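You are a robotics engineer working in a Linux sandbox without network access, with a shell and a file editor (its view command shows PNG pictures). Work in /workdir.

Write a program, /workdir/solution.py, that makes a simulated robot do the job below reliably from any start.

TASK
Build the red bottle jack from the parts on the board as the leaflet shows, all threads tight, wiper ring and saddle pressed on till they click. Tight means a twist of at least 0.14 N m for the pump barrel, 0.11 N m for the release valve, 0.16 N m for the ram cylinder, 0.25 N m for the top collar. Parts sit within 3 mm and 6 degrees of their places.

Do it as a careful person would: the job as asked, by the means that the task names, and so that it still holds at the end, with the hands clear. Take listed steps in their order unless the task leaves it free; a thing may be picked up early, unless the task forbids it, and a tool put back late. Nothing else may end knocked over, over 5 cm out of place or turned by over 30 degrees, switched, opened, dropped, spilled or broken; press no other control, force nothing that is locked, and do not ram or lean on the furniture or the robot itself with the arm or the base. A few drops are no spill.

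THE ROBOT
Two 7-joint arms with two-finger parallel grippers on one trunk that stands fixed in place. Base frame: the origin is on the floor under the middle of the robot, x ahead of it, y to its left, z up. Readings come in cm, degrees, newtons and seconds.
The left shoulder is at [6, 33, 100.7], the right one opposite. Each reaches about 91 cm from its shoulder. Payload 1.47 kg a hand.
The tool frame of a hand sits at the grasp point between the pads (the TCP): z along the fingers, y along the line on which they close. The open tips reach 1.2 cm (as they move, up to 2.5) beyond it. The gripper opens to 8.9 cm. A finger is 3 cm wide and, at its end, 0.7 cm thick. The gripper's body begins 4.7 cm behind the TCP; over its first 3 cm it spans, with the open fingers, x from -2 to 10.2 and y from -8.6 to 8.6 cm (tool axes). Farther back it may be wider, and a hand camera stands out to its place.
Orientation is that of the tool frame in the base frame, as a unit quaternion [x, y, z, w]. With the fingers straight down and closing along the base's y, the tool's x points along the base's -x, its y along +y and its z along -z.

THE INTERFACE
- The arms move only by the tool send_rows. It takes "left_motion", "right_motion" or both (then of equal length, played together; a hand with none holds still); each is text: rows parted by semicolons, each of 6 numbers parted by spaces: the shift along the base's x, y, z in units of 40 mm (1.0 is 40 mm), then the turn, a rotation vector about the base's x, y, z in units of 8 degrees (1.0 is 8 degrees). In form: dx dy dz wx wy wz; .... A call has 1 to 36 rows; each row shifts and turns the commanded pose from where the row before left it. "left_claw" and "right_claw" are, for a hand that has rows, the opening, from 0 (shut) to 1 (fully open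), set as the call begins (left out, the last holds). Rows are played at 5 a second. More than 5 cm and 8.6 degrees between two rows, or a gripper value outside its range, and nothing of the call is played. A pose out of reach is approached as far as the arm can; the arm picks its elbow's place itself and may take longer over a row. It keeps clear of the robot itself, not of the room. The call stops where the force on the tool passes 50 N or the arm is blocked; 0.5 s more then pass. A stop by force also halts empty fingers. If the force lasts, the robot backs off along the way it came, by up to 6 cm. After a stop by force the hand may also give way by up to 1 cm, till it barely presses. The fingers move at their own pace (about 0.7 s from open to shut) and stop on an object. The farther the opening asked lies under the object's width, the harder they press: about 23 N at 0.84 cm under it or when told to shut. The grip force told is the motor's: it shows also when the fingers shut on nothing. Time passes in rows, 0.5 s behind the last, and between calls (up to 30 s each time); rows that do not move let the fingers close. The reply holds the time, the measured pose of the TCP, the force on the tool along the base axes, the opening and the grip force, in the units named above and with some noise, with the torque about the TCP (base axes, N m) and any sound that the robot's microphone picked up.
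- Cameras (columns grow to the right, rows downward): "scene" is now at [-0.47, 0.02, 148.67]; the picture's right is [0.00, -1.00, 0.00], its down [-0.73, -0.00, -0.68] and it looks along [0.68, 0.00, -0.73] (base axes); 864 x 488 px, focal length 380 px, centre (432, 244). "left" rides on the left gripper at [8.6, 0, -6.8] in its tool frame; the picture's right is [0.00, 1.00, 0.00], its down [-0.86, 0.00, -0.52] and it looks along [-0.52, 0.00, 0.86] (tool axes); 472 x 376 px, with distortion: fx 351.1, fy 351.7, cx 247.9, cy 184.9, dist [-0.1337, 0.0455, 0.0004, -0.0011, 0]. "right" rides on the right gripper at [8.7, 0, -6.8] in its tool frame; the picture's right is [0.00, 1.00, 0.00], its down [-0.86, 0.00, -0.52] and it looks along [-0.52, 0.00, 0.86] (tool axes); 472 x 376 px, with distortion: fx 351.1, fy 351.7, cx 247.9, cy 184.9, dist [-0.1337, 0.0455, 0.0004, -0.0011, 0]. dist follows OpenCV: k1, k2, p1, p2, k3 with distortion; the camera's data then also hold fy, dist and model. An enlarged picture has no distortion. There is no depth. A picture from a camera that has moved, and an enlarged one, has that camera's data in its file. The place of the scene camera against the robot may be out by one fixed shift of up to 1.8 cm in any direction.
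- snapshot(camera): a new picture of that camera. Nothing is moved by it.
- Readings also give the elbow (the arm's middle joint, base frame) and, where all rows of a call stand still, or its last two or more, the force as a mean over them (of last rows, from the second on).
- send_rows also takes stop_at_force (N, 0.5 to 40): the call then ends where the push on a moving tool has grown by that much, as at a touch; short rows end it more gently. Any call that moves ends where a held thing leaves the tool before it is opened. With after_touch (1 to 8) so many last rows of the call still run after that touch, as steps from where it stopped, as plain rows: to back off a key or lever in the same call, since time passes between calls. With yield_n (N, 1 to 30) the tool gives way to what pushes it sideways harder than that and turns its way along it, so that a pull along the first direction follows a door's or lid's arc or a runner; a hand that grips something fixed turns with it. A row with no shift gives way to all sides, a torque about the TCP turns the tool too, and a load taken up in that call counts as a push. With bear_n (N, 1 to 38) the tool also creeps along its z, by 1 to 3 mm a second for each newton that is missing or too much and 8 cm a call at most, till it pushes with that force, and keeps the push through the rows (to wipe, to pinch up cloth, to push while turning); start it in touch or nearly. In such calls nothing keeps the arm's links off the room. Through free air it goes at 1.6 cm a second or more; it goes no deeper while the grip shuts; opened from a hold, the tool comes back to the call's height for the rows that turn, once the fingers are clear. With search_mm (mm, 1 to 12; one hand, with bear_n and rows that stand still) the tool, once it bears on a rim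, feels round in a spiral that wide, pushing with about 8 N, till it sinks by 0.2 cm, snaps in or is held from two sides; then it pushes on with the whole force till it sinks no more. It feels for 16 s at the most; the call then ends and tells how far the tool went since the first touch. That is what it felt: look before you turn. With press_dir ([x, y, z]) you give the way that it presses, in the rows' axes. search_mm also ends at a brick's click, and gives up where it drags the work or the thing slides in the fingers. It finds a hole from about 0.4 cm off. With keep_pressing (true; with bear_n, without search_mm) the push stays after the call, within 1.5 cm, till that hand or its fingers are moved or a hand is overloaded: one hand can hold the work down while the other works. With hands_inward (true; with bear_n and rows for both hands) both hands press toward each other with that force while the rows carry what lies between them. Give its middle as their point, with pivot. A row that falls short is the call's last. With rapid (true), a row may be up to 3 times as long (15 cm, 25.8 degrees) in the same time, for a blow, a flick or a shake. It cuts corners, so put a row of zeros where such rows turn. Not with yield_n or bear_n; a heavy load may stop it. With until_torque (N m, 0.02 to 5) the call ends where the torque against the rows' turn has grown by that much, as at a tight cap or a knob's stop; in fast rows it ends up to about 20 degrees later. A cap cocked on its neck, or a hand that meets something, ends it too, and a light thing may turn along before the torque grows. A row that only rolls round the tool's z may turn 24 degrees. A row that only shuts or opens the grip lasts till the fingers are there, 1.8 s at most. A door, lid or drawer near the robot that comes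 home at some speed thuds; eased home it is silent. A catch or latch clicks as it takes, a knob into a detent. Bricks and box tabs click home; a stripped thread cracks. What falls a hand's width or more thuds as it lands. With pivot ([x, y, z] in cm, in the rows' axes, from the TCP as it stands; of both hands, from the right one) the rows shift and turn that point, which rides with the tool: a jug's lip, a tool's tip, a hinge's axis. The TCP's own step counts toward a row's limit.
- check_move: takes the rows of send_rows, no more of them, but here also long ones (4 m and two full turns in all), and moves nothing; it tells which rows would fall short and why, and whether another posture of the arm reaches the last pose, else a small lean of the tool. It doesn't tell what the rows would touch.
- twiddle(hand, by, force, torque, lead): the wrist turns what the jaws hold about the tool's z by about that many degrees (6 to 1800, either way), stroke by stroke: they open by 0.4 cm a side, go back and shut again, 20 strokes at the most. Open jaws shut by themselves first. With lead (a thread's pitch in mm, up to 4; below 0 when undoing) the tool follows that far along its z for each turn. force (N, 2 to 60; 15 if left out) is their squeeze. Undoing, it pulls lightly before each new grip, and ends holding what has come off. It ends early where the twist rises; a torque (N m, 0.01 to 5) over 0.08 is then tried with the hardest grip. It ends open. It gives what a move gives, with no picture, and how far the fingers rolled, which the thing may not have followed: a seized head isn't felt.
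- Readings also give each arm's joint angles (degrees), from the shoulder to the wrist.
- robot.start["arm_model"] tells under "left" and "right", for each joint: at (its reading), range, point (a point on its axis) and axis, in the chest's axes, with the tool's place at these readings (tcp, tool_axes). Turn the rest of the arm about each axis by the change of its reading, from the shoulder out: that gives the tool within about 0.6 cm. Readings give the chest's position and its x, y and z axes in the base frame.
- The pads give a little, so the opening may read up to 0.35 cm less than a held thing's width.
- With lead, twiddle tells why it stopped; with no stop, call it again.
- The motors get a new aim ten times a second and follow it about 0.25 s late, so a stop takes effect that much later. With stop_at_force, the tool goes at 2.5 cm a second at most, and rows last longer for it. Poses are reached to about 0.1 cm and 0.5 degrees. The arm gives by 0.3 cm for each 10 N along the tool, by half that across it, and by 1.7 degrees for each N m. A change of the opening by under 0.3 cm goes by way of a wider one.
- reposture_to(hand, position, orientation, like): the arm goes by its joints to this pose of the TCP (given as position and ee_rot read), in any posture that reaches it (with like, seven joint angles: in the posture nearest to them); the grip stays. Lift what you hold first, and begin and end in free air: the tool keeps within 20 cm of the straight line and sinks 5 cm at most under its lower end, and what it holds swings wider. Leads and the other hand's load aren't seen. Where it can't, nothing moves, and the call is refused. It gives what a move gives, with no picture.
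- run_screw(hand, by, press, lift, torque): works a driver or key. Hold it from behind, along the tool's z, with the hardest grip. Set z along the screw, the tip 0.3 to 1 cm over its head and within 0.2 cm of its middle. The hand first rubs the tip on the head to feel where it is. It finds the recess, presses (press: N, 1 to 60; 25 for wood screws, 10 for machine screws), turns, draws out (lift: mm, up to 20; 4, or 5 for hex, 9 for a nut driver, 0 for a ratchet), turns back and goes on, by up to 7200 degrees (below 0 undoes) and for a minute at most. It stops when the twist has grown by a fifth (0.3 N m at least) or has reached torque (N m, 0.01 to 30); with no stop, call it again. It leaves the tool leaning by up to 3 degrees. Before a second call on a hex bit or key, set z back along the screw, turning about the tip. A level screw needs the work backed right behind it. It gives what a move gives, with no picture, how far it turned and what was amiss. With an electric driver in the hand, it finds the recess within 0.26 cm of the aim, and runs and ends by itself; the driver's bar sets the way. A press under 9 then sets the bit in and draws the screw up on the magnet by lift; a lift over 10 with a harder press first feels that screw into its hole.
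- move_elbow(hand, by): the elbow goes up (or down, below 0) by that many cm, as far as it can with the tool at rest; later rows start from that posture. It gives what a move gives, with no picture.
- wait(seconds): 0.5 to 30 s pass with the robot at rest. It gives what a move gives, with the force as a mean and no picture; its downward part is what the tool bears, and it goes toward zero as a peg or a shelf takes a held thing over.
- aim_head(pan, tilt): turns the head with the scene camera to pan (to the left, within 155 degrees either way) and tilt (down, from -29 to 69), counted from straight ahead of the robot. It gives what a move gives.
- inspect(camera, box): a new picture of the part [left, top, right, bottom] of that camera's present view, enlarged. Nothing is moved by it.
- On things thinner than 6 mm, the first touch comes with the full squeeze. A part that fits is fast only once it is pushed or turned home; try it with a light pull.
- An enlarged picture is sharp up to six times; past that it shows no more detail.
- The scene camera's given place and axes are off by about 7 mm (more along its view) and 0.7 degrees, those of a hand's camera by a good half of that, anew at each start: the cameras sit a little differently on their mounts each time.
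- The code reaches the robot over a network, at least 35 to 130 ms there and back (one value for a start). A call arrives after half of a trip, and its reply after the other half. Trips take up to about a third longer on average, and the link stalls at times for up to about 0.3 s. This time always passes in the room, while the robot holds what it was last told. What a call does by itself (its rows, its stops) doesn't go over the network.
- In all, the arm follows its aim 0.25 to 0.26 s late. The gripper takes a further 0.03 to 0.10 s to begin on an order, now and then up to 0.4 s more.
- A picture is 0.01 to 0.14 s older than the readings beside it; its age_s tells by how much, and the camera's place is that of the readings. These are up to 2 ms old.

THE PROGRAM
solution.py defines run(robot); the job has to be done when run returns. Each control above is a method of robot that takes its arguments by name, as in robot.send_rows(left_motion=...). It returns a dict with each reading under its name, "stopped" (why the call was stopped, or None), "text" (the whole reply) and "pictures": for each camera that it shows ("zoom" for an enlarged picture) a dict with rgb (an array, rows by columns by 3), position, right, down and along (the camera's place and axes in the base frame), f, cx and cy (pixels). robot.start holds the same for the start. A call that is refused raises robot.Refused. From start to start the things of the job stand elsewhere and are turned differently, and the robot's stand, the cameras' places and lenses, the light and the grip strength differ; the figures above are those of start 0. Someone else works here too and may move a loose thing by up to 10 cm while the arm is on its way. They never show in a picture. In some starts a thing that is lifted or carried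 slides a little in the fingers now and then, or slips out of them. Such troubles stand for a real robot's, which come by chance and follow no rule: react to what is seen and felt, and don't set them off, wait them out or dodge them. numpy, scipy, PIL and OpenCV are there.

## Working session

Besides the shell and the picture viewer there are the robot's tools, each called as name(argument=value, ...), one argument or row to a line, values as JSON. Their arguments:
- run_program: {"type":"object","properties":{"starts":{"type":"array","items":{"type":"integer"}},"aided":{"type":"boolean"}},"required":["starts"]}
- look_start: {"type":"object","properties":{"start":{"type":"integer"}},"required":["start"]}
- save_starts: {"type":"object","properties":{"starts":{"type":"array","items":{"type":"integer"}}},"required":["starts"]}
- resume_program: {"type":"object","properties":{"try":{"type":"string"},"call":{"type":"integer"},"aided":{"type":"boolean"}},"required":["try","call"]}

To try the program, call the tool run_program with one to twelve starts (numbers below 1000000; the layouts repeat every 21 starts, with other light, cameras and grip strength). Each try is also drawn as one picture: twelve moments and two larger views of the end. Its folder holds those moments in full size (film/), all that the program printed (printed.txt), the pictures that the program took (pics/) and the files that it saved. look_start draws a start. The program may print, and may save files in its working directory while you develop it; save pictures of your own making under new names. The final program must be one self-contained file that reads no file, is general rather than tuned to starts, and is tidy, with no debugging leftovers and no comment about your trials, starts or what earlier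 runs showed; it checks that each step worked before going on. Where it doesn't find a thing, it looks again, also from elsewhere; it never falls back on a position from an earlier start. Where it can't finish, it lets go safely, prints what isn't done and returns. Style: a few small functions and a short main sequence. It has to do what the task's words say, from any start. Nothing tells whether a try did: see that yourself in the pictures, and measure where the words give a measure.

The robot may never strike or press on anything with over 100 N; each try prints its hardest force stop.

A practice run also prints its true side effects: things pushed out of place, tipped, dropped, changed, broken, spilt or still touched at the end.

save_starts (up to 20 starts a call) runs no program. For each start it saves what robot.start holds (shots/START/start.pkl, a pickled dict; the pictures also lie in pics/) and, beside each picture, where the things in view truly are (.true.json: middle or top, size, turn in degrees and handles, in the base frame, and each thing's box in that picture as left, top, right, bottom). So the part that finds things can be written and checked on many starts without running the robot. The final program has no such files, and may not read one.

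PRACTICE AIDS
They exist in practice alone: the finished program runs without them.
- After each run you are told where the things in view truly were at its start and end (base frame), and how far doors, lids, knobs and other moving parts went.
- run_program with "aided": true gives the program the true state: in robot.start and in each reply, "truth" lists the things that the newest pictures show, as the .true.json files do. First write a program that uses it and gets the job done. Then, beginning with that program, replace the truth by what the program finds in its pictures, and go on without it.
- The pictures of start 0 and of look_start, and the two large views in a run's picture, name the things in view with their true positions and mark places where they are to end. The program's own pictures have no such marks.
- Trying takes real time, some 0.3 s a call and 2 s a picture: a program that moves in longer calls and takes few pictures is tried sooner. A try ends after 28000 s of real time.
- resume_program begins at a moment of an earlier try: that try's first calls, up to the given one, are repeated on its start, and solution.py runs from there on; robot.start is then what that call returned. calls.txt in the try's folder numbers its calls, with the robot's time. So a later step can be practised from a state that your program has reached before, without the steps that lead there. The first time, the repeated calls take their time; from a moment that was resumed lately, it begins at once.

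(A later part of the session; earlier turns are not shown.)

run_program(
  starts=[400,401,402,403,404,405,406],
)

```text
start 400: the program ran to its end; ended at 1462 s after 947 calls; force stops 0; side effects: none; picture: runs/035_start400/film.png
truly, at the start (base frame, cm): check valve middle [47.2, 12.8, 86.9], turned -2.0 degrees; pump plunger middle [63.0, -26.9, 90.1], turned 7.0 degrees; tank seal middle [54.0, 19.5, 88.9], turned -90.0 degrees; oil tank middle [61.6, 24.0, 92.2], turned 165.0 degrees; ram middle [63.0, -13.8, 94.5], turned -90.0 degrees; pump barrel middle [62.4, -31.6, 88.3], turned 41.0 degrees; release valve middle [53.5, 11.2, 89.4], turned -90.0 degrees; ram cylinder middle [76.2, 26.0, 91.6], turned 39.0 degrees; top collar middle [71.5, -11.8, 87.2], turned 5.0 degrees; wiper ring middle [52.7, 3.5, 89.0], turned -90.0 degrees; saddle middle [46.5, -9.4, 87.1], turned -145.0 degrees; vice jaw middle [45.7, -43.5, 93.0], slid to 0.0 (shut 0.0, open 8.0); vice screw bar middle [38.3, -43.5, 90.6], turned to 0.0 degrees (shut 0.0, open 200.0); jack board middle [58.5, -1.0, 87.7], turned -90.0 degrees; jack base middle [62.0, -1.0, 89.1], turned -90.0 degrees
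truly, at the end (base frame, cm): check valve middle [62.0, -6.2, 89.1], turned -31.0 degrees; pump plunger middle [62.0, -6.2, 93.9], turned 4.0 degrees; tank seal middle [62.0, -1.0, 89.7], turned 71.0 degrees; oil tank middle [62.0, -1.0, 94.8], turned -175.0 degrees; ram middle [62.1, -1.0, 96.5], turned -131.0 degrees; pump barrel middle [62.0, -6.2, 92.5], turned -96.0 degrees; release valve middle [62.1, 4.2, 90.3], turned -87.0 degrees; ram cylinder middle [62.1, -1.0, 95.0], turned 64.0 degrees; top collar middle [62.1, -1.0, 100.8], turned 104.0 degrees; wiper ring middle [62.1, -1.0, 102.6], turned -172.0 degrees; saddle middle [62.1, -1.0, 103.6], turned -130.0 degrees; vice jaw middle [45.7, -43.5, 93.0], slid to 0.0 (shut 0.0, open 8.0); vice screw bar middle [38.3, -43.5, 90.6], turned to 0.0 degrees (shut 0.0, open 200.0); jack leaflet middle [60.1, 53.1, 99.3], turned -89.0 degrees
truly, parts that move: vice jaw slides from 0 (shut) to 80 (open) mm: 0 at the start, 0 to 0 on the way, 0 at the end; vice screw bar turns from 0 (shut) to 200 (open) degrees: 0 at the start, 0 to 0 on the way, 0 at the end; rag drawer slides from 0 (shut) to 320 (open) mm: 0 at the start, 0 to 0 on the way, 0 at the end; tool drawer slides from 0 (shut) to 320 (open) mm: 0 at the start, 0 to 0 on the way, 0 at the end
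The check valve is fitted.
The pump barrel is fitted.
The pump plunger is fitted.
The release valve is fitted.
The ram cylinder is fitted.
The tank seal is fitted.
The oil tank is fitted.
The ram is fitted.
The top collar is fitted.
The wiper ring is fitted.
The saddle is fitted.
The jack is built.

start 401: the program ran to its end; ended at 1875 s after 1222 calls; force stops 0; side effects: none; picture: runs/035_start401/film.png
truly, at the start (base frame, cm): check valve middle [71.2, -5.7, 86.7], turned 92.0 degrees; pump plunger middle [47.7, -2.1, 88.7], turned -2.0 degrees; tank seal middle [54.0, 29.5, 88.9], turned -90.0 degrees; oil tank middle [66.5, 31.4, 92.2], turned 29.0 degrees; ram middle [63.0, -3.8, 94.5], turned -90.0 degrees; pump barrel middle [50.1, -14.9, 89.7], turned 33.0 degrees; release valve middle [53.5, 21.2, 89.4], turned -90.0 degrees; ram cylinder middle [48.9, 3.8, 93.0], turned -79.0 degrees; top collar middle [55.6, -22.7, 88.0], turned -90.0 degrees; wiper ring middle [52.7, 13.5, 89.0], turned -90.0 degrees; saddle middle [72.8, 7.0, 87.1], turned 167.0 degrees; vice jaw middle [45.8, -33.5, 93.0], slid to 0.0 (shut 0.0, open 8.0); vice screw bar middle [38.3, -33.5, 90.6], turned to 0.0 degrees (shut 0.0, open 200.0); jack board middle [58.5, 9.0, 87.7], turned -90.0 degrees; jack base middle [62.0, 9.0, 89.1], turned -90.0 degrees
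truly, at the end (base frame, cm): pump plunger middle [62.0, 3.7, 93.9], turned 92.0 degrees; tank seal middle [62.0, 9.0, 89.7], turned 74.0 degrees; oil tank middle [62.0, 9.0, 94.8], turned -133.0 degrees; ram middle [62.0, 9.0, 96.5], turned -74.0 degrees; pump barrel middle [61.9, 3.8, 92.5], turned 34.0 degrees; release valve middle [62.0, 14.2, 90.3], turned 93.0 degrees; ram cylinder middle [62.0, 9.0, 95.0], turned 139.0 degrees; top collar middle [62.0, 9.0, 100.8], turned 58.0 degrees; wiper ring middle [62.0, 9.0, 102.6], turned 65.0 degrees; saddle middle [62.0, 9.0, 103.6], turned 180.0 degrees; vice jaw middle [45.8, -33.5, 93.0], slid to 0.0 (shut 0.0, open 8.0); vice screw bar middle [38.3, -33.5, 90.6], turned to 0.0 degrees (shut 0.0, open 200.0); jack leaflet middle [59.3, 61.9, 99.3], turned -91.0 degrees
truly, parts that move: vice jaw slides from 0 (shut) to 80 (open) mm: 0 at the start, 0 to 0 on the way, 0 at the end; vice screw bar turns from 0 (shut) to 200 (open) degrees: 0 at the start, 0 to 0 on the way, 0 at the end; rag drawer slides from 0 (shut) to 320 (open) mm: 0 at the start, 0 to 0 on the way, 0 at the end; tool drawer slides from 0 (shut) to 320 (open) mm: 0 at the start, 0 to 0 on the way, 0 at the end
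The check valve is fitted.
The pump barrel is fitted.
The pump plunger is fitted.
The release valve is fitted.
The ram cylinder is fitted.
The tank seal is fitted.
The oil tank is fitted.
Trying again, as the left arm did not get there (stopped in row 1 (left hand): the held thing left the tool; the commanded pose is now the measured one).
The ram slipped out of the fingers.
The ram is fitted.
The top collar is fitted.
The wiper ring is fitted.
The saddle is fitted.
The jack is built.

start 402: the program ran to its end; ended at 1924 s after 1282 calls; force stops 0; side effects: none; picture: runs/035_start402/film.png
truly, at the start (base frame, cm): check valve middle [63.3, 3.0, 88.3], turned -142.0 degrees; pump plunger middle [55.1, -42.4, 88.7], turned 134.0 degrees; tank seal middle [59.0, 9.5, 88.9], turned -90.0 degrees; oil tank middle [68.0, 10.5, 92.2], turned -90.0 degrees; ram middle [68.0, -23.8, 94.5], turned -90.0 degrees; pump barrel middle [60.2, -18.7, 89.7], turned 122.0 degrees; release valve middle [58.5, 1.2, 89.4], turned -90.0 degrees; ram cylinder middle [75.0, 23.2, 87.4], turned -20.0 degrees; top collar middle [76.6, -22.6, 87.2], turned -68.0 degrees; wiper ring middle [57.7, -6.5, 89.0], turned -90.0 degrees; saddle middle [62.9, 16.9, 88.5], turned -26.0 degrees; stone cover middle [57.5, 81.7, 97.5], turned to 0.0 degrees (shut 0.0, open 85.0); grinding wheel middle [57.0, 84.7, 97.5], turned to 0.0 degrees (shut 0.0, open 360.0); vice screw bar middle [43.3, -53.5, 90.6], turned to 0.0 degrees (shut 0.0, open 200.0); vice jaw middle [50.7, -53.5, 93.0], slid to 0.0 (shut 0.0, open 8.0); jack leaflet middle [62.7, 44.1, 99.3], turned -90.0 degrees
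truly, at the end (base frame, cm): check valve middle [66.9, -16.2, 89.1], turned 115.0 degrees; pump plunger middle [66.9, -16.3, 93.9], turned 128.0 degrees; tank seal middle [67.0, -11.0, 89.7], turned -130.0 degrees; oil tank middle [67.0, -11.0, 94.8], turned -136.0 degrees; ram middle [67.0, -11.0, 96.5], turned -36.0 degrees; pump barrel middle [66.9, -16.3, 92.5], turned -176.0 degrees; release valve middle [67.1, -5.8, 90.3], turned -89.0 degrees; ram cylinder middle [67.0, -11.1, 95.0], turned -116.0 degrees; top collar middle [67.0, -11.1, 100.8], turned 6.0 degrees; wiper ring middle [67.0, -11.1, 102.6], turned 10.0 degrees; saddle middle [67.0, -11.0, 103.6], turned -78.0 degrees; vice screw bar middle [43.3, -53.5, 90.6], turned to 0.0 degrees (shut 0.0, open 200.0); vice jaw middle [50.7, -53.5, 93.0], slid to 0.0 (shut 0.0, open 8.0); jack leaflet middle [62.7, 44.1, 99.3], turned -90.0 degrees
truly, parts that move: stone cover turns from 0 (shut) to 85 (open) degrees: 0 at the start, 0 to 0 on the way, 0 at the end; grinding wheel turns from 0 (shut) to 360 (open) degrees: 0 at the start, 0 to 0 on the way, 0 at the end; vice screw bar turns from 0 (shut) to 200 (open) degrees: 0 at the start, 0 to 0 on the way, 0 at the end; vice jaw slides from 0 (shut) to 80 (open) mm: 0 at the start, 0 to 0 on the way, 0 at the end; rag drawer slides from 0 (shut) to 320 (open) mm: 0 at the start, 0 to 0 on the way, 0 at the end; tool drawer slides from 0 (shut) to 320 (open) mm: 0 at the start, 0 to 0 on the way, 0 at the end
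The check valve is fitted.
The pump barrel is fitted.
The pump plunger is fitted.
The release valve is fitted.
The ram cylinder is fitted.
The tank seal is fitted.
The oil tank is fitted.
The ram is fitted.
The top collar is fitted.
The wiper ring is fitted.
The saddle is fitted.
A catch has sprung open.
The wiper ring is fitted.
The saddle is fitted.
The jack is built.

start 403: the program ran to its end; ended at 1573 s after 1073 calls; force stops 0; side effects: none; picture: runs/035_start403/film.png
truly, at the start (base frame, cm): check valve middle [52.2, -23.9, 86.9], turned 24.0 degrees; pump plunger middle [77.2, -23.8, 88.7], turned -107.0 degrees; tank seal middle [59.0, 9.5, 88.9], turned -90.0 degrees; oil tank middle [70.4, 13.0, 92.2], turned 159.0 degrees; ram middle [68.0, -23.8, 94.5], turned -90.0 degrees; pump barrel middle [58.8, -18.3, 89.7], turned 179.0 degrees; release valve middle [58.5, 1.2, 89.4], turned -90.0 degrees; ram cylinder middle [52.0, 2.6, 91.6], turned -106.0 degrees; top collar middle [63.9, -38.2, 88.6], turned -47.0 degrees; wiper ring middle [57.7, -6.5, 89.0], turned -90.0 degrees; saddle middle [72.8, 1.9, 88.5], turned -48.0 degrees; vice screw bar middle [43.3, -53.5, 90.6], turned to 0.0 degrees (shut 0.0, open 200.0); jack board middle [63.5, -11.0, 87.7], turned -90.0 degrees; vice jaw middle [50.7, -53.5, 93.0], slid to 0.0 (shut 0.0, open 8.0); jack base middle [67.0, -11.0, 89.1], turned -90.0 degrees; jack leaflet middle [64.7, 41.3, 99.3], turned -89.0 degrees
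truly, at the end (base frame, cm): pump plunger middle [66.9, -16.1, 93.9], turned -175.0 degrees; tank seal middle [67.0, -10.9, 89.7], turned -142.0 degrees; oil tank middle [67.0, -11.0, 94.8], turned 70.0 degrees; ram middle [67.0, -10.9, 96.5], turned -170.0 degrees; pump barrel middle [66.9, -16.2, 92.5], turned 26.0 degrees; release valve middle [67.1, -5.8, 90.3], turned -93.0 degrees; ram cylinder middle [67.0, -11.0, 95.0], turned 63.0 degrees; top collar middle [67.0, -11.0, 100.8], turned -118.0 degrees; wiper ring middle [67.0, -11.0, 102.5], turned 10.0 degrees; saddle middle [67.1, -10.9, 103.6], turned -84.0 degrees; vice screw bar middle [43.3, -53.5, 90.6], turned to 0.0 degrees (shut 0.0, open 200.0); vice jaw middle [50.7, -53.5, 93.0], slid to 0.0 (shut 0.0, open 8.0); jack leaflet middle [64.7, 41.3, 99.3], turned -89.0 degrees
truly, parts that move: vice screw bar turns from 0 (shut) to 200 (open) degrees: 0 at the start, 0 to 0 on the way, 0 at the end; vice jaw slides from 0 (shut) to 80 (open) mm: 0 at the start, 0 to 0 on the way, 0 at the end; rag drawer slides from 0 (shut) to 320 (open) mm: 0 at the start, 0 to 0 on the way, 0 at the end; tool drawer slides from 0 (shut) to 320 (open) mm: 0 at the start, 0 to 0 on the way, 0 at the end
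The check valve is fitted.
The pump barrel is fitted.
The pump plunger is fitted.
The release valve is fitted.
The ram cylinder is fitted.
The tank seal is fitted.
The oil tank is fitted.
The ram is fitted.
The top collar is fitted.
The wiper ring is fitted.
The saddle is fitted.
The jack is built.

start 404: the program ran to its end; ended at 1515 s after 1009 calls; force stops 0; side effects: none; picture: runs/035_start404/film.png
truly, at the start (base frame, cm): check valve middle [41.8, 15.8, 86.7], turned -90.0 degrees; pump plunger middle [66.2, -8.4, 88.7], turned -174.0 degrees; tank seal middle [49.0, 24.5, 88.9], turned -90.0 degrees; oil tank middle [60.5, 27.3, 92.2], turned 27.0 degrees; ram middle [58.0, -8.8, 94.5], turned -90.0 degrees; pump barrel middle [62.1, -10.4, 89.7], turned -27.0 degrees; release valve middle [48.5, 16.2, 89.4], turned -90.0 degrees; ram cylinder middle [54.2, 15.0, 93.0], turned -108.0 degrees; top collar middle [58.3, -26.9, 87.2], turned 162.0 degrees; wiper ring middle [47.7, 8.5, 89.0], turned -90.0 degrees; saddle middle [67.5, 1.3, 87.1], turned -40.0 degrees; jack board middle [53.5, 4.0, 87.7], turned -90.0 degrees; jack base middle [57.0, 4.0, 89.1], turned -90.0 degrees; vice jaw middle [40.7, -38.5, 93.0], slid to 0.0 (shut 0.0, open 8.0); vice screw bar middle [33.3, -38.5, 90.6], turned to 0.0 degrees (shut 0.0, open 200.0)
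truly, at the end (base frame, cm): check valve middle [57.0, -1.2, 89.1], turned 24.0 degrees; pump plunger middle [57.0, -1.1, 93.9], turned 46.0 degrees; tank seal middle [57.1, 4.0, 89.7], turned 74.0 degrees; oil tank middle [57.0, 4.0, 94.8], turned -92.0 degrees; ram middle [57.0, 4.0, 96.5], turned -89.0 degrees; pump barrel middle [56.9, -1.2, 92.5], turned -140.0 degrees; release valve middle [57.1, 9.2, 90.3], turned 90.0 degrees; ram cylinder middle [57.0, 4.0, 95.0], turned 20.0 degrees; top collar middle [57.0, 4.0, 100.8], turned -160.0 degrees; wiper ring middle [57.0, 4.0, 102.6], turned 132.0 degrees; saddle middle [57.0, 4.0, 103.6], turned 40.0 degrees; vice jaw middle [40.7, -38.5, 93.0], slid to 0.0 (shut 0.0, open 8.0); vice screw bar middle [33.3, -38.5, 90.6], turned to 0.0 degrees (shut 0.0, open 200.0); jack leaflet middle [55.7, 59.5, 99.3], turned -90.0 degrees
truly, parts that move: vice jaw slides from 0 (shut) to 80 (open) mm: 0 at the start, 0 to 0 on the way, 0 at the end; vice screw bar turns from 0 (shut) to 200 (open) degrees: 0 at the start, 0 to 0 on the way, 0 at the end; rag drawer slides from 0 (shut) to 320 (open) mm: 0 at the start, 0 to 0 on the way, 0 at the end; tool drawer slides from 0 (shut) to 320 (open) mm: 0 at the start, 0 to 0 on the way, 0 at the end
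The check valve is fitted.
The pump barrel is fitted.
The pump plunger is fitted.
The release valve is fitted.
The ram cylinder is fitted.
The tank seal is fitted.
The oil tank is fitted.
The ram is fitted.
The top collar is fitted.
The wiper ring is fitted.
Trying again, as the saddle does not come up.
The saddle slipped out of the fingers.
The saddle is fitted.
The jack is built.

start 405: the program ran to its end; ended at 1621 s after 1156 calls; force stops 0; side effects: none; picture: runs/035_start405/film.png
truly, at the start (base frame, cm): check valve middle [58.3, -1.2, 88.3], turned 93.0 degrees; pump plunger middle [51.3, -14.9, 88.7], turned 6.0 degrees; tank seal middle [59.0, 19.5, 88.9], turned -90.0 degrees; oil tank middle [69.5, 21.8, 92.2], turned -166.0 degrees; ram middle [68.0, -13.8, 94.5], turned -90.0 degrees; pump barrel middle [51.9, -31.6, 88.3], turned -167.0 degrees; release valve middle [58.5, 11.2, 89.4], turned -90.0 degrees; ram cylinder middle [63.0, 26.4, 93.0], turned -10.0 degrees; top collar middle [70.7, -29.8, 88.4], turned 52.0 degrees; wiper ring middle [57.7, 3.5, 89.0], turned -90.0 degrees; saddle middle [54.6, 10.7, 88.5], turned -40.0 degrees; jack leaflet middle [64.1, 55.4, 99.3], turned -91.0 degrees; stone cover middle [57.5, 91.7, 97.5], turned to 0.0 degrees (shut 0.0, open 85.0); vice screw bar middle [43.3, -43.5, 90.6], turned to 0.0 degrees (shut 0.0, open 200.0); vice jaw middle [50.8, -43.5, 93.0], slid to 0.0 (shut 0.0, open 8.0)
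truly, at the end (base frame, cm): check valve middle [66.9, -6.2, 89.1], turned 159.0 degrees; pump plunger middle [66.9, -6.2, 93.9], turned -43.0 degrees; tank seal middle [67.0, -1.0, 89.7], turned 93.0 degrees; oil tank middle [66.9, -1.0, 94.8], turned 108.0 degrees; ram middle [67.0, -1.0, 96.5], turned -34.0 degrees; pump barrel middle [66.9, -6.2, 92.5], turned -126.0 degrees; release valve middle [67.1, 4.2, 90.3], turned 89.0 degrees; ram cylinder middle [67.0, -1.0, 95.0], turned -9.0 degrees; top collar middle [67.0, -1.0, 100.8], turned 170.0 degrees; wiper ring middle [67.0, -1.0, 102.6], turned -112.0 degrees; saddle middle [67.0, -1.0, 103.6], turned -120.0 degrees; vice jaw middle [50.8, -43.5, 93.0], slid to 0.0 (shut 0.0, open 8.0); vice screw bar middle [43.3, -43.5, 90.6], turned to 0.0 degrees (shut 0.0, open 200.0); jack leaflet middle [64.1, 55.4, 99.3], turned -91.0 degrees
truly, parts that move: stone cover turns from 0 (shut) to 85 (open) degrees: 0 at the start, 0 to 0 on the way, 0 at the end; vice screw bar turns from 0 (shut) to 200 (open) degrees: 0 at the start, 0 to 0 on the way, 0 at the end; vice jaw slides from 0 (shut) to 80 (open) mm: 0 at the start, 0 to 0 on the way, 0 at the end; rag drawer slides from 0 (shut) to 320 (open) mm: 0 at the start, 0 to 0 on the way, 0 at the end; tool drawer slides from 0 (shut) to 320 (open) mm: 0 at the start, 0 to 0 on the way, 0 at the end
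The check valve is fitted.
The pump barrel is fitted.
The pump plunger is fitted.
The release valve is fitted.
The ram cylinder is fitted.
The tank seal is fitted.
The oil tank is fitted.
The ram is fitted.
The top collar is fitted.
The wiper ring is fitted.
The saddle is fitted.
The jack is built.

start 406: the program ran to its end; ended at 1513 s after 1027 calls; force stops 0; side effects: none; picture: runs/035_start406/film.png
truly, at the start (base frame, cm): check valve middle [69.8, -16.8, 86.9], turned -143.0 degrees; pump plunger middle [71.2, -10.3, 86.7], turned 109.0 degrees; tank seal middle [54.0, 29.5, 88.9], turned -90.0 degrees; oil tank middle [62.4, 35.5, 92.2], turned -178.0 degrees; ram middle [63.0, -3.8, 94.5], turned -90.0 degrees; pump barrel middle [47.1, -11.5, 88.3], turned -171.0 degrees; release valve middle [53.5, 21.2, 89.4], turned -90.0 degrees; ram cylinder middle [72.5, 27.9, 91.6], turned 38.0 degrees; top collar middle [57.3, -21.9, 87.2], turned -69.0 degrees; wiper ring middle [52.7, 13.5, 89.0], turned -90.0 degrees; saddle middle [64.9, -21.2, 87.1], turned 165.0 degrees; vice jaw middle [45.8, -33.5, 93.0], slid to 0.0 (shut 0.0, open 8.0); vice screw bar middle [38.3, -33.5, 90.6], turned to 0.0 degrees (shut 0.0, open 200.0); jack board middle [58.5, 9.0, 87.7], turned -90.0 degrees; jack base middle [62.0, 9.0, 89.1], turned -90.0 degrees
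truly, at the end (base frame, cm): pump plunger middle [61.9, 3.8, 93.9], turned 82.0 degrees; tank seal middle [62.0, 9.0, 89.7], turned 78.0 degrees; oil tank middle [62.0, 9.0, 94.8], turned 12.0 degrees; ram middle [62.0, 9.0, 96.5], turned -77.0 degrees; pump barrel middle [61.9, 3.8, 92.5], turned 3.0 degrees; release valve middle [62.1, 14.2, 90.3], turned 88.0 degrees; ram cylinder middle [62.0, 9.0, 95.0], turned 80.0 degrees; top collar middle [62.0, 9.0, 100.8], turned 44.0 degrees; wiper ring middle [62.0, 9.0, 102.6], turned -122.0 degrees; saddle middle [62.0, 9.0, 103.6], turned 126.0 degrees; vice jaw middle [45.8, -33.5, 93.0], slid to 0.0 (shut 0.0, open 8.0); vice screw bar middle [38.3, -33.5, 90.6], turned to 0.0 degrees (shut 0.0, open 200.0); jack leaflet middle [60.5, 66.3, 99.3], turned -90.0 degrees
truly, parts that move: vice jaw slides from 0 (shut) to 80 (open) mm: 0 at the start, 0 to 0 on the way, 0 at the end; vice screw bar turns from 0 (shut) to 200 (open) degrees: 0 at the start, 0 to 0 on the way, 0 at the end; rag drawer slides from 0 (shut) to 320 (open) mm: 0 at the start, 0 to 0 on the way, 0 at the end; tool drawer slides from 0 (shut) to 320 (open) mm: 0 at the start, 0 to 0 on the way, 0 at the end
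The check valve is fitted.
The pump barrel is fitted.
The pump plunger is fitted.
The release valve is fitted.
The ram cylinder is fitted.
The tank seal is fitted.
The oil tank is fitted.
The ram is fitted.
The top collar is fitted.
The wiper ring is fitted.
The saddle is fitted.
The jack is built.
```

```bash
cd /workdir; cmp solution.py dev/final_v7.py && echo same; ls; ls runs 2>/dev/null | tail -5; wc -l solution.py
```

```text
same
dev
pics
runs
shots
solution.py
start0
035_start402
035_start403
035_start404
035_start405
035_start406
1860 solution.py
```

run_program(
  starts=[407,408,409,410,411,412,413],
)

```text
start 407: the program ran to its end; ended at 2499 s after 1625 calls; force stops 0; side effects: none; picture: runs/036_start407/film.png
truly, at the start (base frame, cm): check valve middle [56.9, -25.7, 88.3], turned 25.0 degrees; pump plunger middle [57.5, -17.1, 90.1], turned 96.0 degrees; tank seal middle [54.0, 14.5, 88.9], turned -90.0 degrees; oil tank middle [61.3, 12.1, 92.2], turned 12.0 degrees; ram middle [63.0, -18.8, 94.5], turned -90.0 degrees; pump barrel middle [58.7, -38.1, 87.1], turned -177.0 degrees; release valve middle [53.5, 6.2, 89.4], turned -90.0 degrees; ram cylinder middle [70.7, 17.0, 91.6], turned 149.0 degrees; top collar middle [67.3, -28.6, 88.6], turned -14.0 degrees; wiper ring middle [52.7, -1.5, 89.0], turned -90.0 degrees; saddle middle [70.9, -10.7, 87.1], turned -92.0 degrees; jack board middle [58.5, -6.0, 87.7], turned -90.0 degrees; jack base middle [62.0, -6.0, 89.1], turned -90.0 degrees; vice jaw middle [45.7, -48.5, 93.0], slid to 0.0 (shut 0.0, open 8.0); vice screw bar middle [38.3, -48.5, 90.6], turned to 0.0 degrees (shut 0.0, open 200.0); jack leaflet middle [58.8, 46.2, 99.3], turned -87.0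 degrees
truly, at the end (base frame, cm): pump plunger middle [62.0, -11.2, 93.9], turned 115.0 degrees; tank seal middle [62.1, -6.0, 89.7], turned -144.0 degrees; oil tank middle [62.1, -6.0, 94.8], turned -57.0 degrees; ram middle [62.1, -6.0, 96.5], turned -120.0 degrees; pump barrel middle [62.0, -11.2, 92.5], turned -88.0 degrees; release valve middle [62.1, -0.8, 90.3], turned -87.0 degrees; top collar middle [62.0, -6.0, 100.8], turned 121.0 degrees; wiper ring middle [62.0, -6.0, 102.6], turned 162.0 degrees; saddle middle [62.1, -6.0, 103.6], turned -129.0 degrees; vice jaw middle [45.7, -48.5, 93.0], slid to 0.0 (shut 0.0, open 8.0); vice screw bar middle [38.3, -48.5, 90.6], turned to 0.0 degrees (shut 0.0, open 200.0); jack leaflet middle [58.8, 46.2, 99.3], turned -87.0 degrees
truly, parts that move: vice jaw slides from 0 (shut) to 80 (open) mm: 0 at the start, 0 to 0 on the way, 0 at the end; vice screw bar turns from 0 (shut) to 200 (open) degrees: 0 at the start, 0 to 0 on the way, 0 at the end; rag drawer slides from 0 (shut) to 320 (open) mm: 0 at the start, 0 to 0 on the way, 0 at the end; tool drawer slides from 0 (shut) to 320 (open) mm: 0 at the start, 0 to 0 on the way, 0 at the end
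The check valve is fitted.
The pump barrel is fitted.
The pump plunger is fitted.
The release valve is fitted.
The ram cylinder is fitted.
The tank seal is fitted.
The oil tank is fitted.
Trying again, as the right arm did not get there (stopped in row 3 (right hand): the held thing left the tool; the commanded pose is now the measured one).
The ram slipped out of the fingers.
Trying again, as the right arm finds no way to its goal.
The ram is fitted.
The top collar is fitted.
The wiper ring is fitted.
Trying again, as the right arm did not get there (stopped in row 1 (right hand): the held thing left the tool; the commanded pose is now the measured one).
The saddle slipped out of the fingers.
Looking for the saddle.
Trying again, as the fingers met something beside the saddle.
Trying again, as the fingers met something beside the saddle.
Trying again, as the fingers met something beside the saddle.
Trying again, as the fingers met something beside the saddle.
Trying again, as the fingers met something beside the saddle.
Trying again, as the fingers met something beside the saddle.
Held up, as there is no room to take the saddle and fit it.
The saddle is fitted.
The jack is built.

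start 408: the program ran to its end; ended at 1717 s after 1126 calls; force stops 0; side effects: none; picture: runs/036_start408/film.png
truly, at the start (base frame, cm): check valve middle [51.7, 10.3, 86.7], turned 93.0 degrees; pump plunger middle [52.4, 1.4, 88.7], turned 142.0 degrees; tank seal middle [59.0, 24.5, 88.9], turned -90.0 degrees; oil tank middle [71.4, 25.9, 92.2], turned 122.0 degrees; ram middle [68.0, -8.8, 94.5], turned -90.0 degrees; pump barrel middle [76.8, -2.6, 88.3], turned -14.0 degrees; release valve middle [58.5, 16.2, 89.4], turned -90.0 degrees; ram cylinder middle [63.8, 30.5, 93.0], turned -107.0 degrees; top collar middle [71.1, -18.5, 88.6], turned -90.0 degrees; wiper ring middle [57.7, 8.5, 89.0], turned -90.0 degrees; saddle middle [63.8, -14.9, 88.5], turned -139.0 degrees; vice screw bar middle [43.3, -38.5, 90.6], turned to 0.0 degrees (shut 0.0, open 200.0); vice jaw middle [50.8, -38.5, 93.0], slid to 0.0 (shut 0.0, open 8.0); jack board middle [63.5, 4.0, 87.7], turned -90.0 degrees; jack base middle [67.0, 4.0, 89.1], turned -90.0 degrees
truly, at the end (base frame, cm): check valve middle [66.9, -1.2, 89.1], turned -47.0 degrees; pump plunger middle [66.9, -1.2, 93.9], turned 91.0 degrees; tank seal middle [67.0, 4.0, 89.7], turned 85.0 degrees; oil tank middle [67.0, 3.9, 94.8], turned 80.0 degrees; ram middle [67.0, 3.9, 96.5], turned -56.0 degrees; pump barrel middle [67.0, -1.3, 92.5], turned 35.0 degrees; release valve middle [67.1, 9.2, 90.3], turned -92.0 degrees; ram cylinder middle [67.0, 3.9, 95.0], turned -68.0 degrees; top collar middle [67.0, 3.9, 100.8], turned -41.0 degrees; wiper ring middle [67.0, 3.9, 102.5], turned -17.0 degrees; saddle middle [67.0, 3.9, 103.6], turned -165.0 degrees; vice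 jaw middle [50.8, -38.5, 93.0], slid to 0.0 (shut 0.0, open 8.0); vice screw bar middle [43.3, -38.5, 90.6], turned to 0.0 degrees (shut 0.0, open 200.0); jack leaflet middle [64.3, 59.4, 99.3], turned -88.0 degrees
truly, parts that move: vice screw bar turns from 0 (shut) to 200 (open) degrees: 0 at the start, 0 to 0 on the way, 0 at the end; vice jaw slides from 0 (shut) to 80 (open) mm: 0 at the start, 0 to 0 on the way, 0 at the end; rag drawer slides from 0 (shut) to 320 (open) mm: 0 at the start, 0 to 0 on the way, 0 at the end; tool drawer slides from 0 (shut) to 320 (open) mm: 0 at the start, 0 to 0 on the way, 0 at the end
The check valve is fitted.
The pump barrel is fitted.
The pump plunger is fitted.
The release valve is fitted.
The ram cylinder is fitted.
The tank seal is fitted.
The oil tank is fitted.
The ram is fitted.
The top collar is fitted.
The wiper ring is fitted.
The saddle is fitted.
The jack is built.

start 409: the program ran to its end; ended at 2057 s after 1393 calls; force stops 0; side effects: none; picture: runs/036_start409/film.png
truly, at the start (base frame, cm): check valve middle [54.7, -26.7, 86.9], turned -15.0 degrees; pump plunger middle [48.5, 2.0, 88.0], turned 51.0 degrees; tank seal middle [54.0, 24.5, 88.9], turned -90.0 degrees; oil tank middle [66.6, 25.2, 92.2], turned -117.0 degrees; ram middle [63.0, -8.8, 94.5], turned -90.0 degrees; pump barrel middle [49.9, -5.3, 89.7], turned 154.0 degrees; release valve middle [53.5, 16.2, 89.4], turned -90.0 degrees; ram cylinder middle [67.4, 14.4, 93.0], turned 47.0 degrees; top collar middle [60.1, -27.8, 87.2], turned 85.0 degrees; wiper ring middle [52.7, 8.5, 89.0], turned -90.0 degrees; saddle middle [46.2, 22.0, 87.4], turned -92.0 degrees; vice jaw middle [45.7,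 -38.5, 93.0], slid to 0.0 (shut 0.0, open 8.0); vice screw bar middle [38.3, -38.5, 90.6], turned to 0.0 degrees (shut 0.0, open 200.0); jack board middle [58.5, 4.0, 87.7], turned -90.0 degrees; jack base middle [62.0, 4.0, 89.1], turned -90.0 degrees; jack leaflet middle [59.4, 56.2, 99.3], turned -94.0 degrees
truly, at the end (base frame, cm): check valve middle [61.9, -1.1, 89.1], turned -128.0 degrees; pump plunger middle [61.9, -1.2, 93.9], turned -16.0 degrees; tank seal middle [62.0, 4.0, 89.7], turned 73.0 degrees; oil tank middle [61.9, 4.0, 94.8], turned 99.0 degrees; ram middle [62.0, 4.1, 96.5], turned -142.0 degrees; pump barrel middle [61.9, -1.2, 92.5], turned 148.0 degrees; release valve middle [62.1, 9.2, 90.3], turned -90.0 degrees; ram cylinder middle [62.0, 4.0, 95.0], turned 180.0 degrees; top collar middle [62.0, 4.0, 100.8], turned -125.0 degrees; wiper ring middle [62.0, 4.0, 102.6], turned -46.0 degrees; saddle middle [62.0, 4.1, 103.6], turned 144.0 degrees; vice jaw middle [45.7, -38.5, 93.0], slid to 0.0 (shut 0.0, open 8.0); vice screw bar middle [38.3, -38.5, 90.6], turned to 0.0 degrees (shut 0.0, open 200.0); jack leaflet middle [59.4, 56.2, 99.3], turned -94.0 degrees
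truly, parts that move: vice jaw slides from 0 (shut) to 80 (open) mm: 0 at the start, 0 to 0 on the way, 0 at the end; vice screw bar turns from 0 (shut) to 200 (open) degrees: 0 at the start, 0 to 0 on the way, 0 at the end; tool drawer slides from 0 (shut) to 320 (open) mm: 0 at the start, 0 to 0 on the way, 0 at the end; rag drawer slides from 0 (shut) to 320 (open) mm: 0 at the start, 0 to 0 on the way, 0 at the end
The check valve is fitted.
Trying again, as the right arm did not get there (stopped in row 3 (right hand): the held thing left the tool; the commanded pose is now the measured one).
The pump barrel slipped out of the fingers.
Looking for the pump barrel.
The pump barrel is fitted.
The pump plunger is fitted.
The release valve is fitted.
The ram cylinder is fitted.
The tank seal is fitted.
The oil tank is fitted.
The ram is fitted.
The top collar is fitted.
The wiper ring is fitted.
The saddle is fitted.
The jack is built.

start 410: the program ran to its end; ended at 1552 s after 1005 calls; force stops 0; side effects: none; picture: runs/036_start410/film.png
truly, at the start (base frame, cm): check valve middle [42.0, 16.0, 86.9], turned 2.0 degrees; pump plunger middle [61.7, -10.9, 90.1], turned -23.0 degrees; tank seal middle [49.0, 19.5, 88.9], turned -90.0 degrees; oil tank middle [59.7, 26.0, 92.2], turned 81.0 degrees; ram middle [58.0, -13.8, 94.5], turned -90.0 degrees; pump barrel middle [41.6, 3.2, 88.3], turned 121.0 degrees; release valve middle [48.5, 11.2, 89.4], turned -90.0 degrees; ram cylinder middle [53.6, -15.0, 93.0], turned 16.0 degrees; top collar middle [60.6, -28.6, 88.6], turned -108.0 degrees; wiper ring middle [47.7, 3.5, 89.0], turned -90.0 degrees; saddle middle [66.4, -14.3, 87.1], turned 169.0 degrees; vice jaw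 middle [40.7, -43.5, 93.0], slid to 0.0 (shut 0.0, open 8.0); vice screw bar middle [33.3, -43.5, 90.6], turned to 0.0 degrees (shut 0.0, open 200.0); jack board middle [53.5, -1.0, 87.7], turned -90.0 degrees; jack base middle [57.0, -1.0, 89.1], turned -90.0 degrees
truly, at the end (base frame, cm): check valve middle [56.9, -6.2, 89.1], turned -22.0 degrees; pump plunger middle [56.9, -6.2, 93.9], turned -57.0 degrees; tank seal middle [57.0, -1.1, 89.7], turned 74.0 degrees; oil tank middle [56.9, -1.1, 94.8], turned -146.0 degrees; ram middle [57.0, -1.0, 96.5], turned -29.0 degrees; pump barrel middle [56.9, -6.3, 92.5], turned 110.0 degrees; release valve middle [57.1, 4.1, 90.3], turned 88.0 degrees; ram cylinder middle [57.0, -1.1, 95.0], turned 121.0 degrees; top collar middle [57.0, -1.1, 100.8], turned -144.0 degrees; wiper ring middle [57.0, -1.1, 102.6], turned -45.0 degrees; saddle middle [57.0, -1.0, 103.6], turned 35.0 degrees; vice jaw middle [40.7, -43.5, 93.0], slid to 0.0 (shut 0.0, open 8.0); vice screw bar middle [33.3, -43.5, 90.6], turned to 0.0 degrees (shut 0.0, open 200.0); jack leaflet middle [53.9, 53.4, 99.3], turned -90.0 degrees
truly, parts that move: vice jaw slides from 0 (shut) to 80 (open) mm: 0 at the start, 0 to 0 on the way, 0 at the end; vice screw bar turns from 0 (shut) to 200 (open) degrees: 0 at the start, 0 to 0 on the way, 0 at the end; tool drawer slides from 0 (shut) to 320 (open) mm: 0 at the start, 0 to 0 on the way, 0 at the end; rag drawer slides from 0 (shut) to 320 (open) mm: 0 at the start, 0 to 0 on the way, 0 at the end
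The check valve is fitted.
The pump barrel is fitted.
The pump plunger is fitted.
The release valve is fitted.
The ram cylinder is fitted.
The tank seal is fitted.
The oil tank is fitted.
The ram is fitted.
The top collar is fitted.
The wiper ring is fitted.
The saddle is fitted.
The jack is built.

start 411: the program ran to its end; ended at 1992 s after 1371 calls; force stops 0; side effects: none; picture: runs/036_start411/film.png
truly, at the start (base frame, cm): check valve middle [57.2, 4.2, 88.3], turned 27.0 degrees; pump plunger middle [53.5, -26.7, 86.8], turned 169.0 degrees; tank seal middle [59.0, 24.5, 88.9], turned -90.0 degrees; oil tank middle [70.8, 25.6, 92.2], turned -109.0 degrees; ram middle [68.0, -8.8, 94.5], turned -90.0 degrees; pump barrel middle [66.4, -28.5, 87.1], turned 176.0 degrees; release valve middle [58.5, 16.2, 89.4], turned -90.0 degrees; ram cylinder middle [62.7, 31.0, 93.0], turned 38.0 degrees; top collar middle [63.9, -16.5, 88.6], turned -173.0 degrees; wiper ring middle [57.7, 8.5, 89.0], turned -90.0 degrees; saddle middle [75.7, -15.2, 87.1], turned 88.0 degrees; vice screw bar middle [43.3, -38.5, 90.6], turned to 0.0 degrees (shut 0.0, open 200.0); vice jaw middle [50.7, -38.5, 93.0], slid to 0.0 (shut 0.0, open 8.0)
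truly, at the end (base frame, cm): check valve middle [67.0, -1.2, 89.1], turned 159.0 degrees; pump plunger middle [67.0, -1.2, 93.9], turned -178.0 degrees; tank seal middle [67.1, 4.0, 89.7], turned 86.0 degrees; oil tank middle [67.1, 4.0, 94.8], turned 159.0 degrees; ram middle [67.1, 4.0, 96.5], turned -117.0 degrees; pump barrel middle [67.0, -1.2, 92.5], turned -30.0 degrees; release valve middle [67.1, 9.2, 90.3], turned 89.0 degrees; ram cylinder middle [67.1, 4.0, 95.0], turned -25.0 degrees; top collar middle [67.1, 4.0, 100.8], turned -170.0 degrees; wiper ring middle [67.1, 4.0, 102.6], turned -43.0 degrees; saddle middle [67.1, 4.0, 103.6], turned 175.0 degrees; vice jaw middle [50.7, -38.5, 93.0], slid to 0.0 (shut 0.0, open 8.0); vice screw bar middle [43.3, -38.5, 90.6], turned to 0.0 degrees (shut 0.0, open 200.0); jack leaflet middle [63.5, 57.9, 99.3], turned -86.0 degrees
truly, parts that move: vice screw bar turns from 0 (shut) to 200 (open) degrees: 0 at the start, 0 to 0 on the way, 0 at the end; vice jaw slides from 0 (shut) to 80 (open) mm: 0 at the start, 0 to 0 on the way, 0 at the end; rag drawer slides from 0 (shut) to 320 (open) mm: 0 at the start, 0 to 0 on the way, 0 at the end; tool drawer slides from 0 (shut) to 320 (open) mm: 0 at the start, 0 to 0 on the way, 0 at the end
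The check valve is fitted.
The pump barrel is fitted.
The pump plunger is fitted.
The release valve is fitted.
The ram cylinder is fitted.
The tank seal is fitted.
The oil tank is fitted.
The ram is fitted.
The top collar is fitted.
The wiper ring is fitted.
The saddle is fitted.
The jack is built.

start 412: the program ran to its end; ended at 1953 s after 1224 calls; force stops 0; side effects: none; picture: runs/036_start412/film.png
truly, at the start (base frame, cm): check valve middle [70.3, -0.1, 86.8], turned -90.0 degrees; pump plunger middle [49.9, -25.6, 88.7], turned 141.0 degrees; tank seal middle [54.0, 24.5, 88.9], turned -90.0 degrees; oil tank middle [77.4, 22.9, 88.7], turned 85.0 degrees; ram middle [63.0, -8.8, 94.5], turned -90.0 degrees; pump barrel middle [59.9, 14.0, 89.7], turned 12.0 degrees; release valve middle [53.5, 16.2, 89.4], turned -90.0 degrees; ram cylinder middle [46.6, 16.7, 91.6], turned 130.0 degrees; top collar middle [67.2, -22.6, 88.6], turned -47.0 degrees; wiper ring middle [52.7, 8.5, 89.0], turned -90.0 degrees; saddle middle [47.0, 0.2, 87.1], turned 78.0 degrees; jack leaflet middle [57.2, 60.8, 99.3], turned -91.0 degrees; vice jaw middle [45.7, -38.5, 93.0], slid to 0.0 (shut 0.0, open 8.0); vice screw bar middle [38.3, -38.5, 90.6], turned to 0.0 degrees (shut 0.0, open 200.0); stone cover middle [52.5, 96.7, 97.5], turned to 0.0 degrees (shut 0.0, open 85.0)
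truly, at the end (base frame, cm): check valve middle [62.0, -1.1, 89.1], turned 78.0 degrees; pump plunger middle [62.0, -1.1, 93.9], turned -126.0 degrees; tank seal middle [62.0, 4.0, 89.7], turned 74.0 degrees; oil tank middle [62.0, 4.0, 94.8], turned 48.0 degrees; ram middle [62.0, 4.0, 96.5], turned -139.0 degrees; pump barrel middle [62.0, -1.2, 92.5], turned -94.0 degrees; release valve middle [62.0, 9.2, 90.3], turned -91.0 degrees; ram cylinder middle [62.0, 4.0, 95.0], turned -59.0 degrees; top collar middle [62.0, 4.0, 100.8], turned -122.0 degrees; wiper ring middle [62.0, 4.0, 102.5], turned -42.0 degrees; saddle middle [62.0, 4.0, 103.6], turned 41.0 degrees; vice jaw middle [45.7, -38.5, 93.0], slid to 0.0 (shut 0.0, open 8.0); vice screw bar middle [38.3, -38.5, 90.6], turned to 0.0 degrees (shut 0.0, open 200.0); jack leaflet middle [57.2, 60.8, 99.3], turned -91.0 degrees
truly, parts that move: vice jaw slides from 0 (shut) to 80 (open) mm: 0 at the start, 0 to 0 on the way, 0 at the end; vice screw bar turns from 0 (shut) to 200 (open) degrees: 0 at the start, 0 to 0 on the way, 0 at the end; stone cover turns from 0 (shut) to 85 (open) degrees: 0 at the start, 0 to 0 on the way, 0 at the end; rag drawer slides from 0 (shut) to 320 (open) mm: 0 at the start, 0 to 0 on the way, 0 at the end; tool drawer slides from 0 (shut) to 320 (open) mm: 0 at the start, 0 to 0 on the way, 0 at the end
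The check valve is fitted.
The pump barrel is fitted.
The pump plunger is fitted.
The release valve is fitted.
The ram cylinder is fitted.
The tank seal is fitted.
Trying again, as the left arm finds no way to its goal.
Trying again, as the left arm finds no way to its goal.
The oil tank is fitted.
The ram is fitted.
The top collar is fitted.
The wiper ring is fitted.
The saddle is fitted.
The jack is built.

start 413: the program ran to its end; ended at 1618 s after 1074 calls; force stops 0; side effects: none; picture: runs/036_start413/film.png
truly, at the start (base frame, cm): check valve middle [57.7, -21.0, 88.3], turned -47.0 degrees; pump plunger middle [60.3, -33.4, 90.1], turned 180.0 degrees; tank seal middle [54.0, 9.5, 88.9], turned -90.0 degrees; oil tank middle [67.4, 10.3, 92.2], turned -164.0 degrees; ram middle [63.0, -23.8, 94.5], turned -90.0 degrees; pump barrel middle [46.7, -37.5, 88.3], turned -112.0 degrees; release valve middle [53.5, 1.2, 89.4], turned -90.0 degrees; ram cylinder middle [46.8, -5.2, 91.6], turned 105.0 degrees; top collar middle [66.4, -37.6, 88.6], turned 123.0 degrees; wiper ring middle [52.7, -6.5, 89.0], turned -90.0 degrees; saddle middle [50.4, -17.0, 88.5], turned -73.0 degrees; jack board middle [58.5, -11.0, 87.7], turned -90.0 degrees; jack base middle [62.0, -11.0, 89.1], turned -90.0 degrees; jack leaflet middle [57.1, 42.4, 99.3], turned -92.0 degrees; sanding block middle [77.5, -2.5, 87.5], turned -32.0 degrees; tool drawer middle [63.3, 13.7, 75.3], slid to 0.0 (shut 0.0, open 32.0)
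truly, at the end (base frame, cm): check valve middle [61.9, -16.2, 89.1], turned -78.0 degrees; pump plunger middle [62.0, -16.2, 93.9], turned 45.0 degrees; tank seal middle [62.1, -11.0, 89.7], turned 90.0 degrees; oil tank middle [62.0, -11.0, 94.8], turned -105.0 degrees; ram middle [62.1, -11.0, 96.5], turned 2.0 degrees; pump barrel middle [62.0, -16.2, 92.5], turned -170.0 degrees; release valve middle [62.1, -5.9, 90.3], turned 90.0 degrees; ram cylinder middle [62.0, -11.0, 95.0], turned -138.0 degrees; top collar middle [62.0, -11.0, 100.8], turned -27.0 degrees; wiper ring middle [62.0, -11.0, 102.6], turned 114.0 degrees; saddle middle [62.1, -11.0, 103.6], turned -98.0 degrees; vice jaw middle [45.7, -53.5, 93.0], slid to 0.0 (shut 0.0, open 8.0); vice screw bar middle [38.3, -53.5, 90.6], turned to 0.0 degrees (shut 0.0, open 200.0); jack leaflet middle [57.1, 42.4, 99.3], turned -92.0 degrees
truly, parts that move: tool drawer slides from 0 (shut) to 320 (open) mm: 0 at the start, 0 to 0 on the way, 0 at the end; vice jaw slides from 0 (shut) to 80 (open) mm: 0 at the start, 0 to 0 on the way, 0 at the end; vice screw bar turns from 0 (shut) to 200 (open) degrees: 0 at the start, 0 to 0 on the way, 0 at the end; rag drawer slides from 0 (shut) to 320 (open) mm: 0 at the start, 0 to 0 on the way, 0 at the end
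The check valve is fitted.
The pump barrel is fitted.
The pump plunger is fitted.
The release valve is fitted.
The ram cylinder is fitted.
The tank seal is fitted.
The oil tank is fitted.
The ram is fitted.
The top collar is fitted.
The wiper ring is fitted.
The saddle is fitted.
The jack is built.
```

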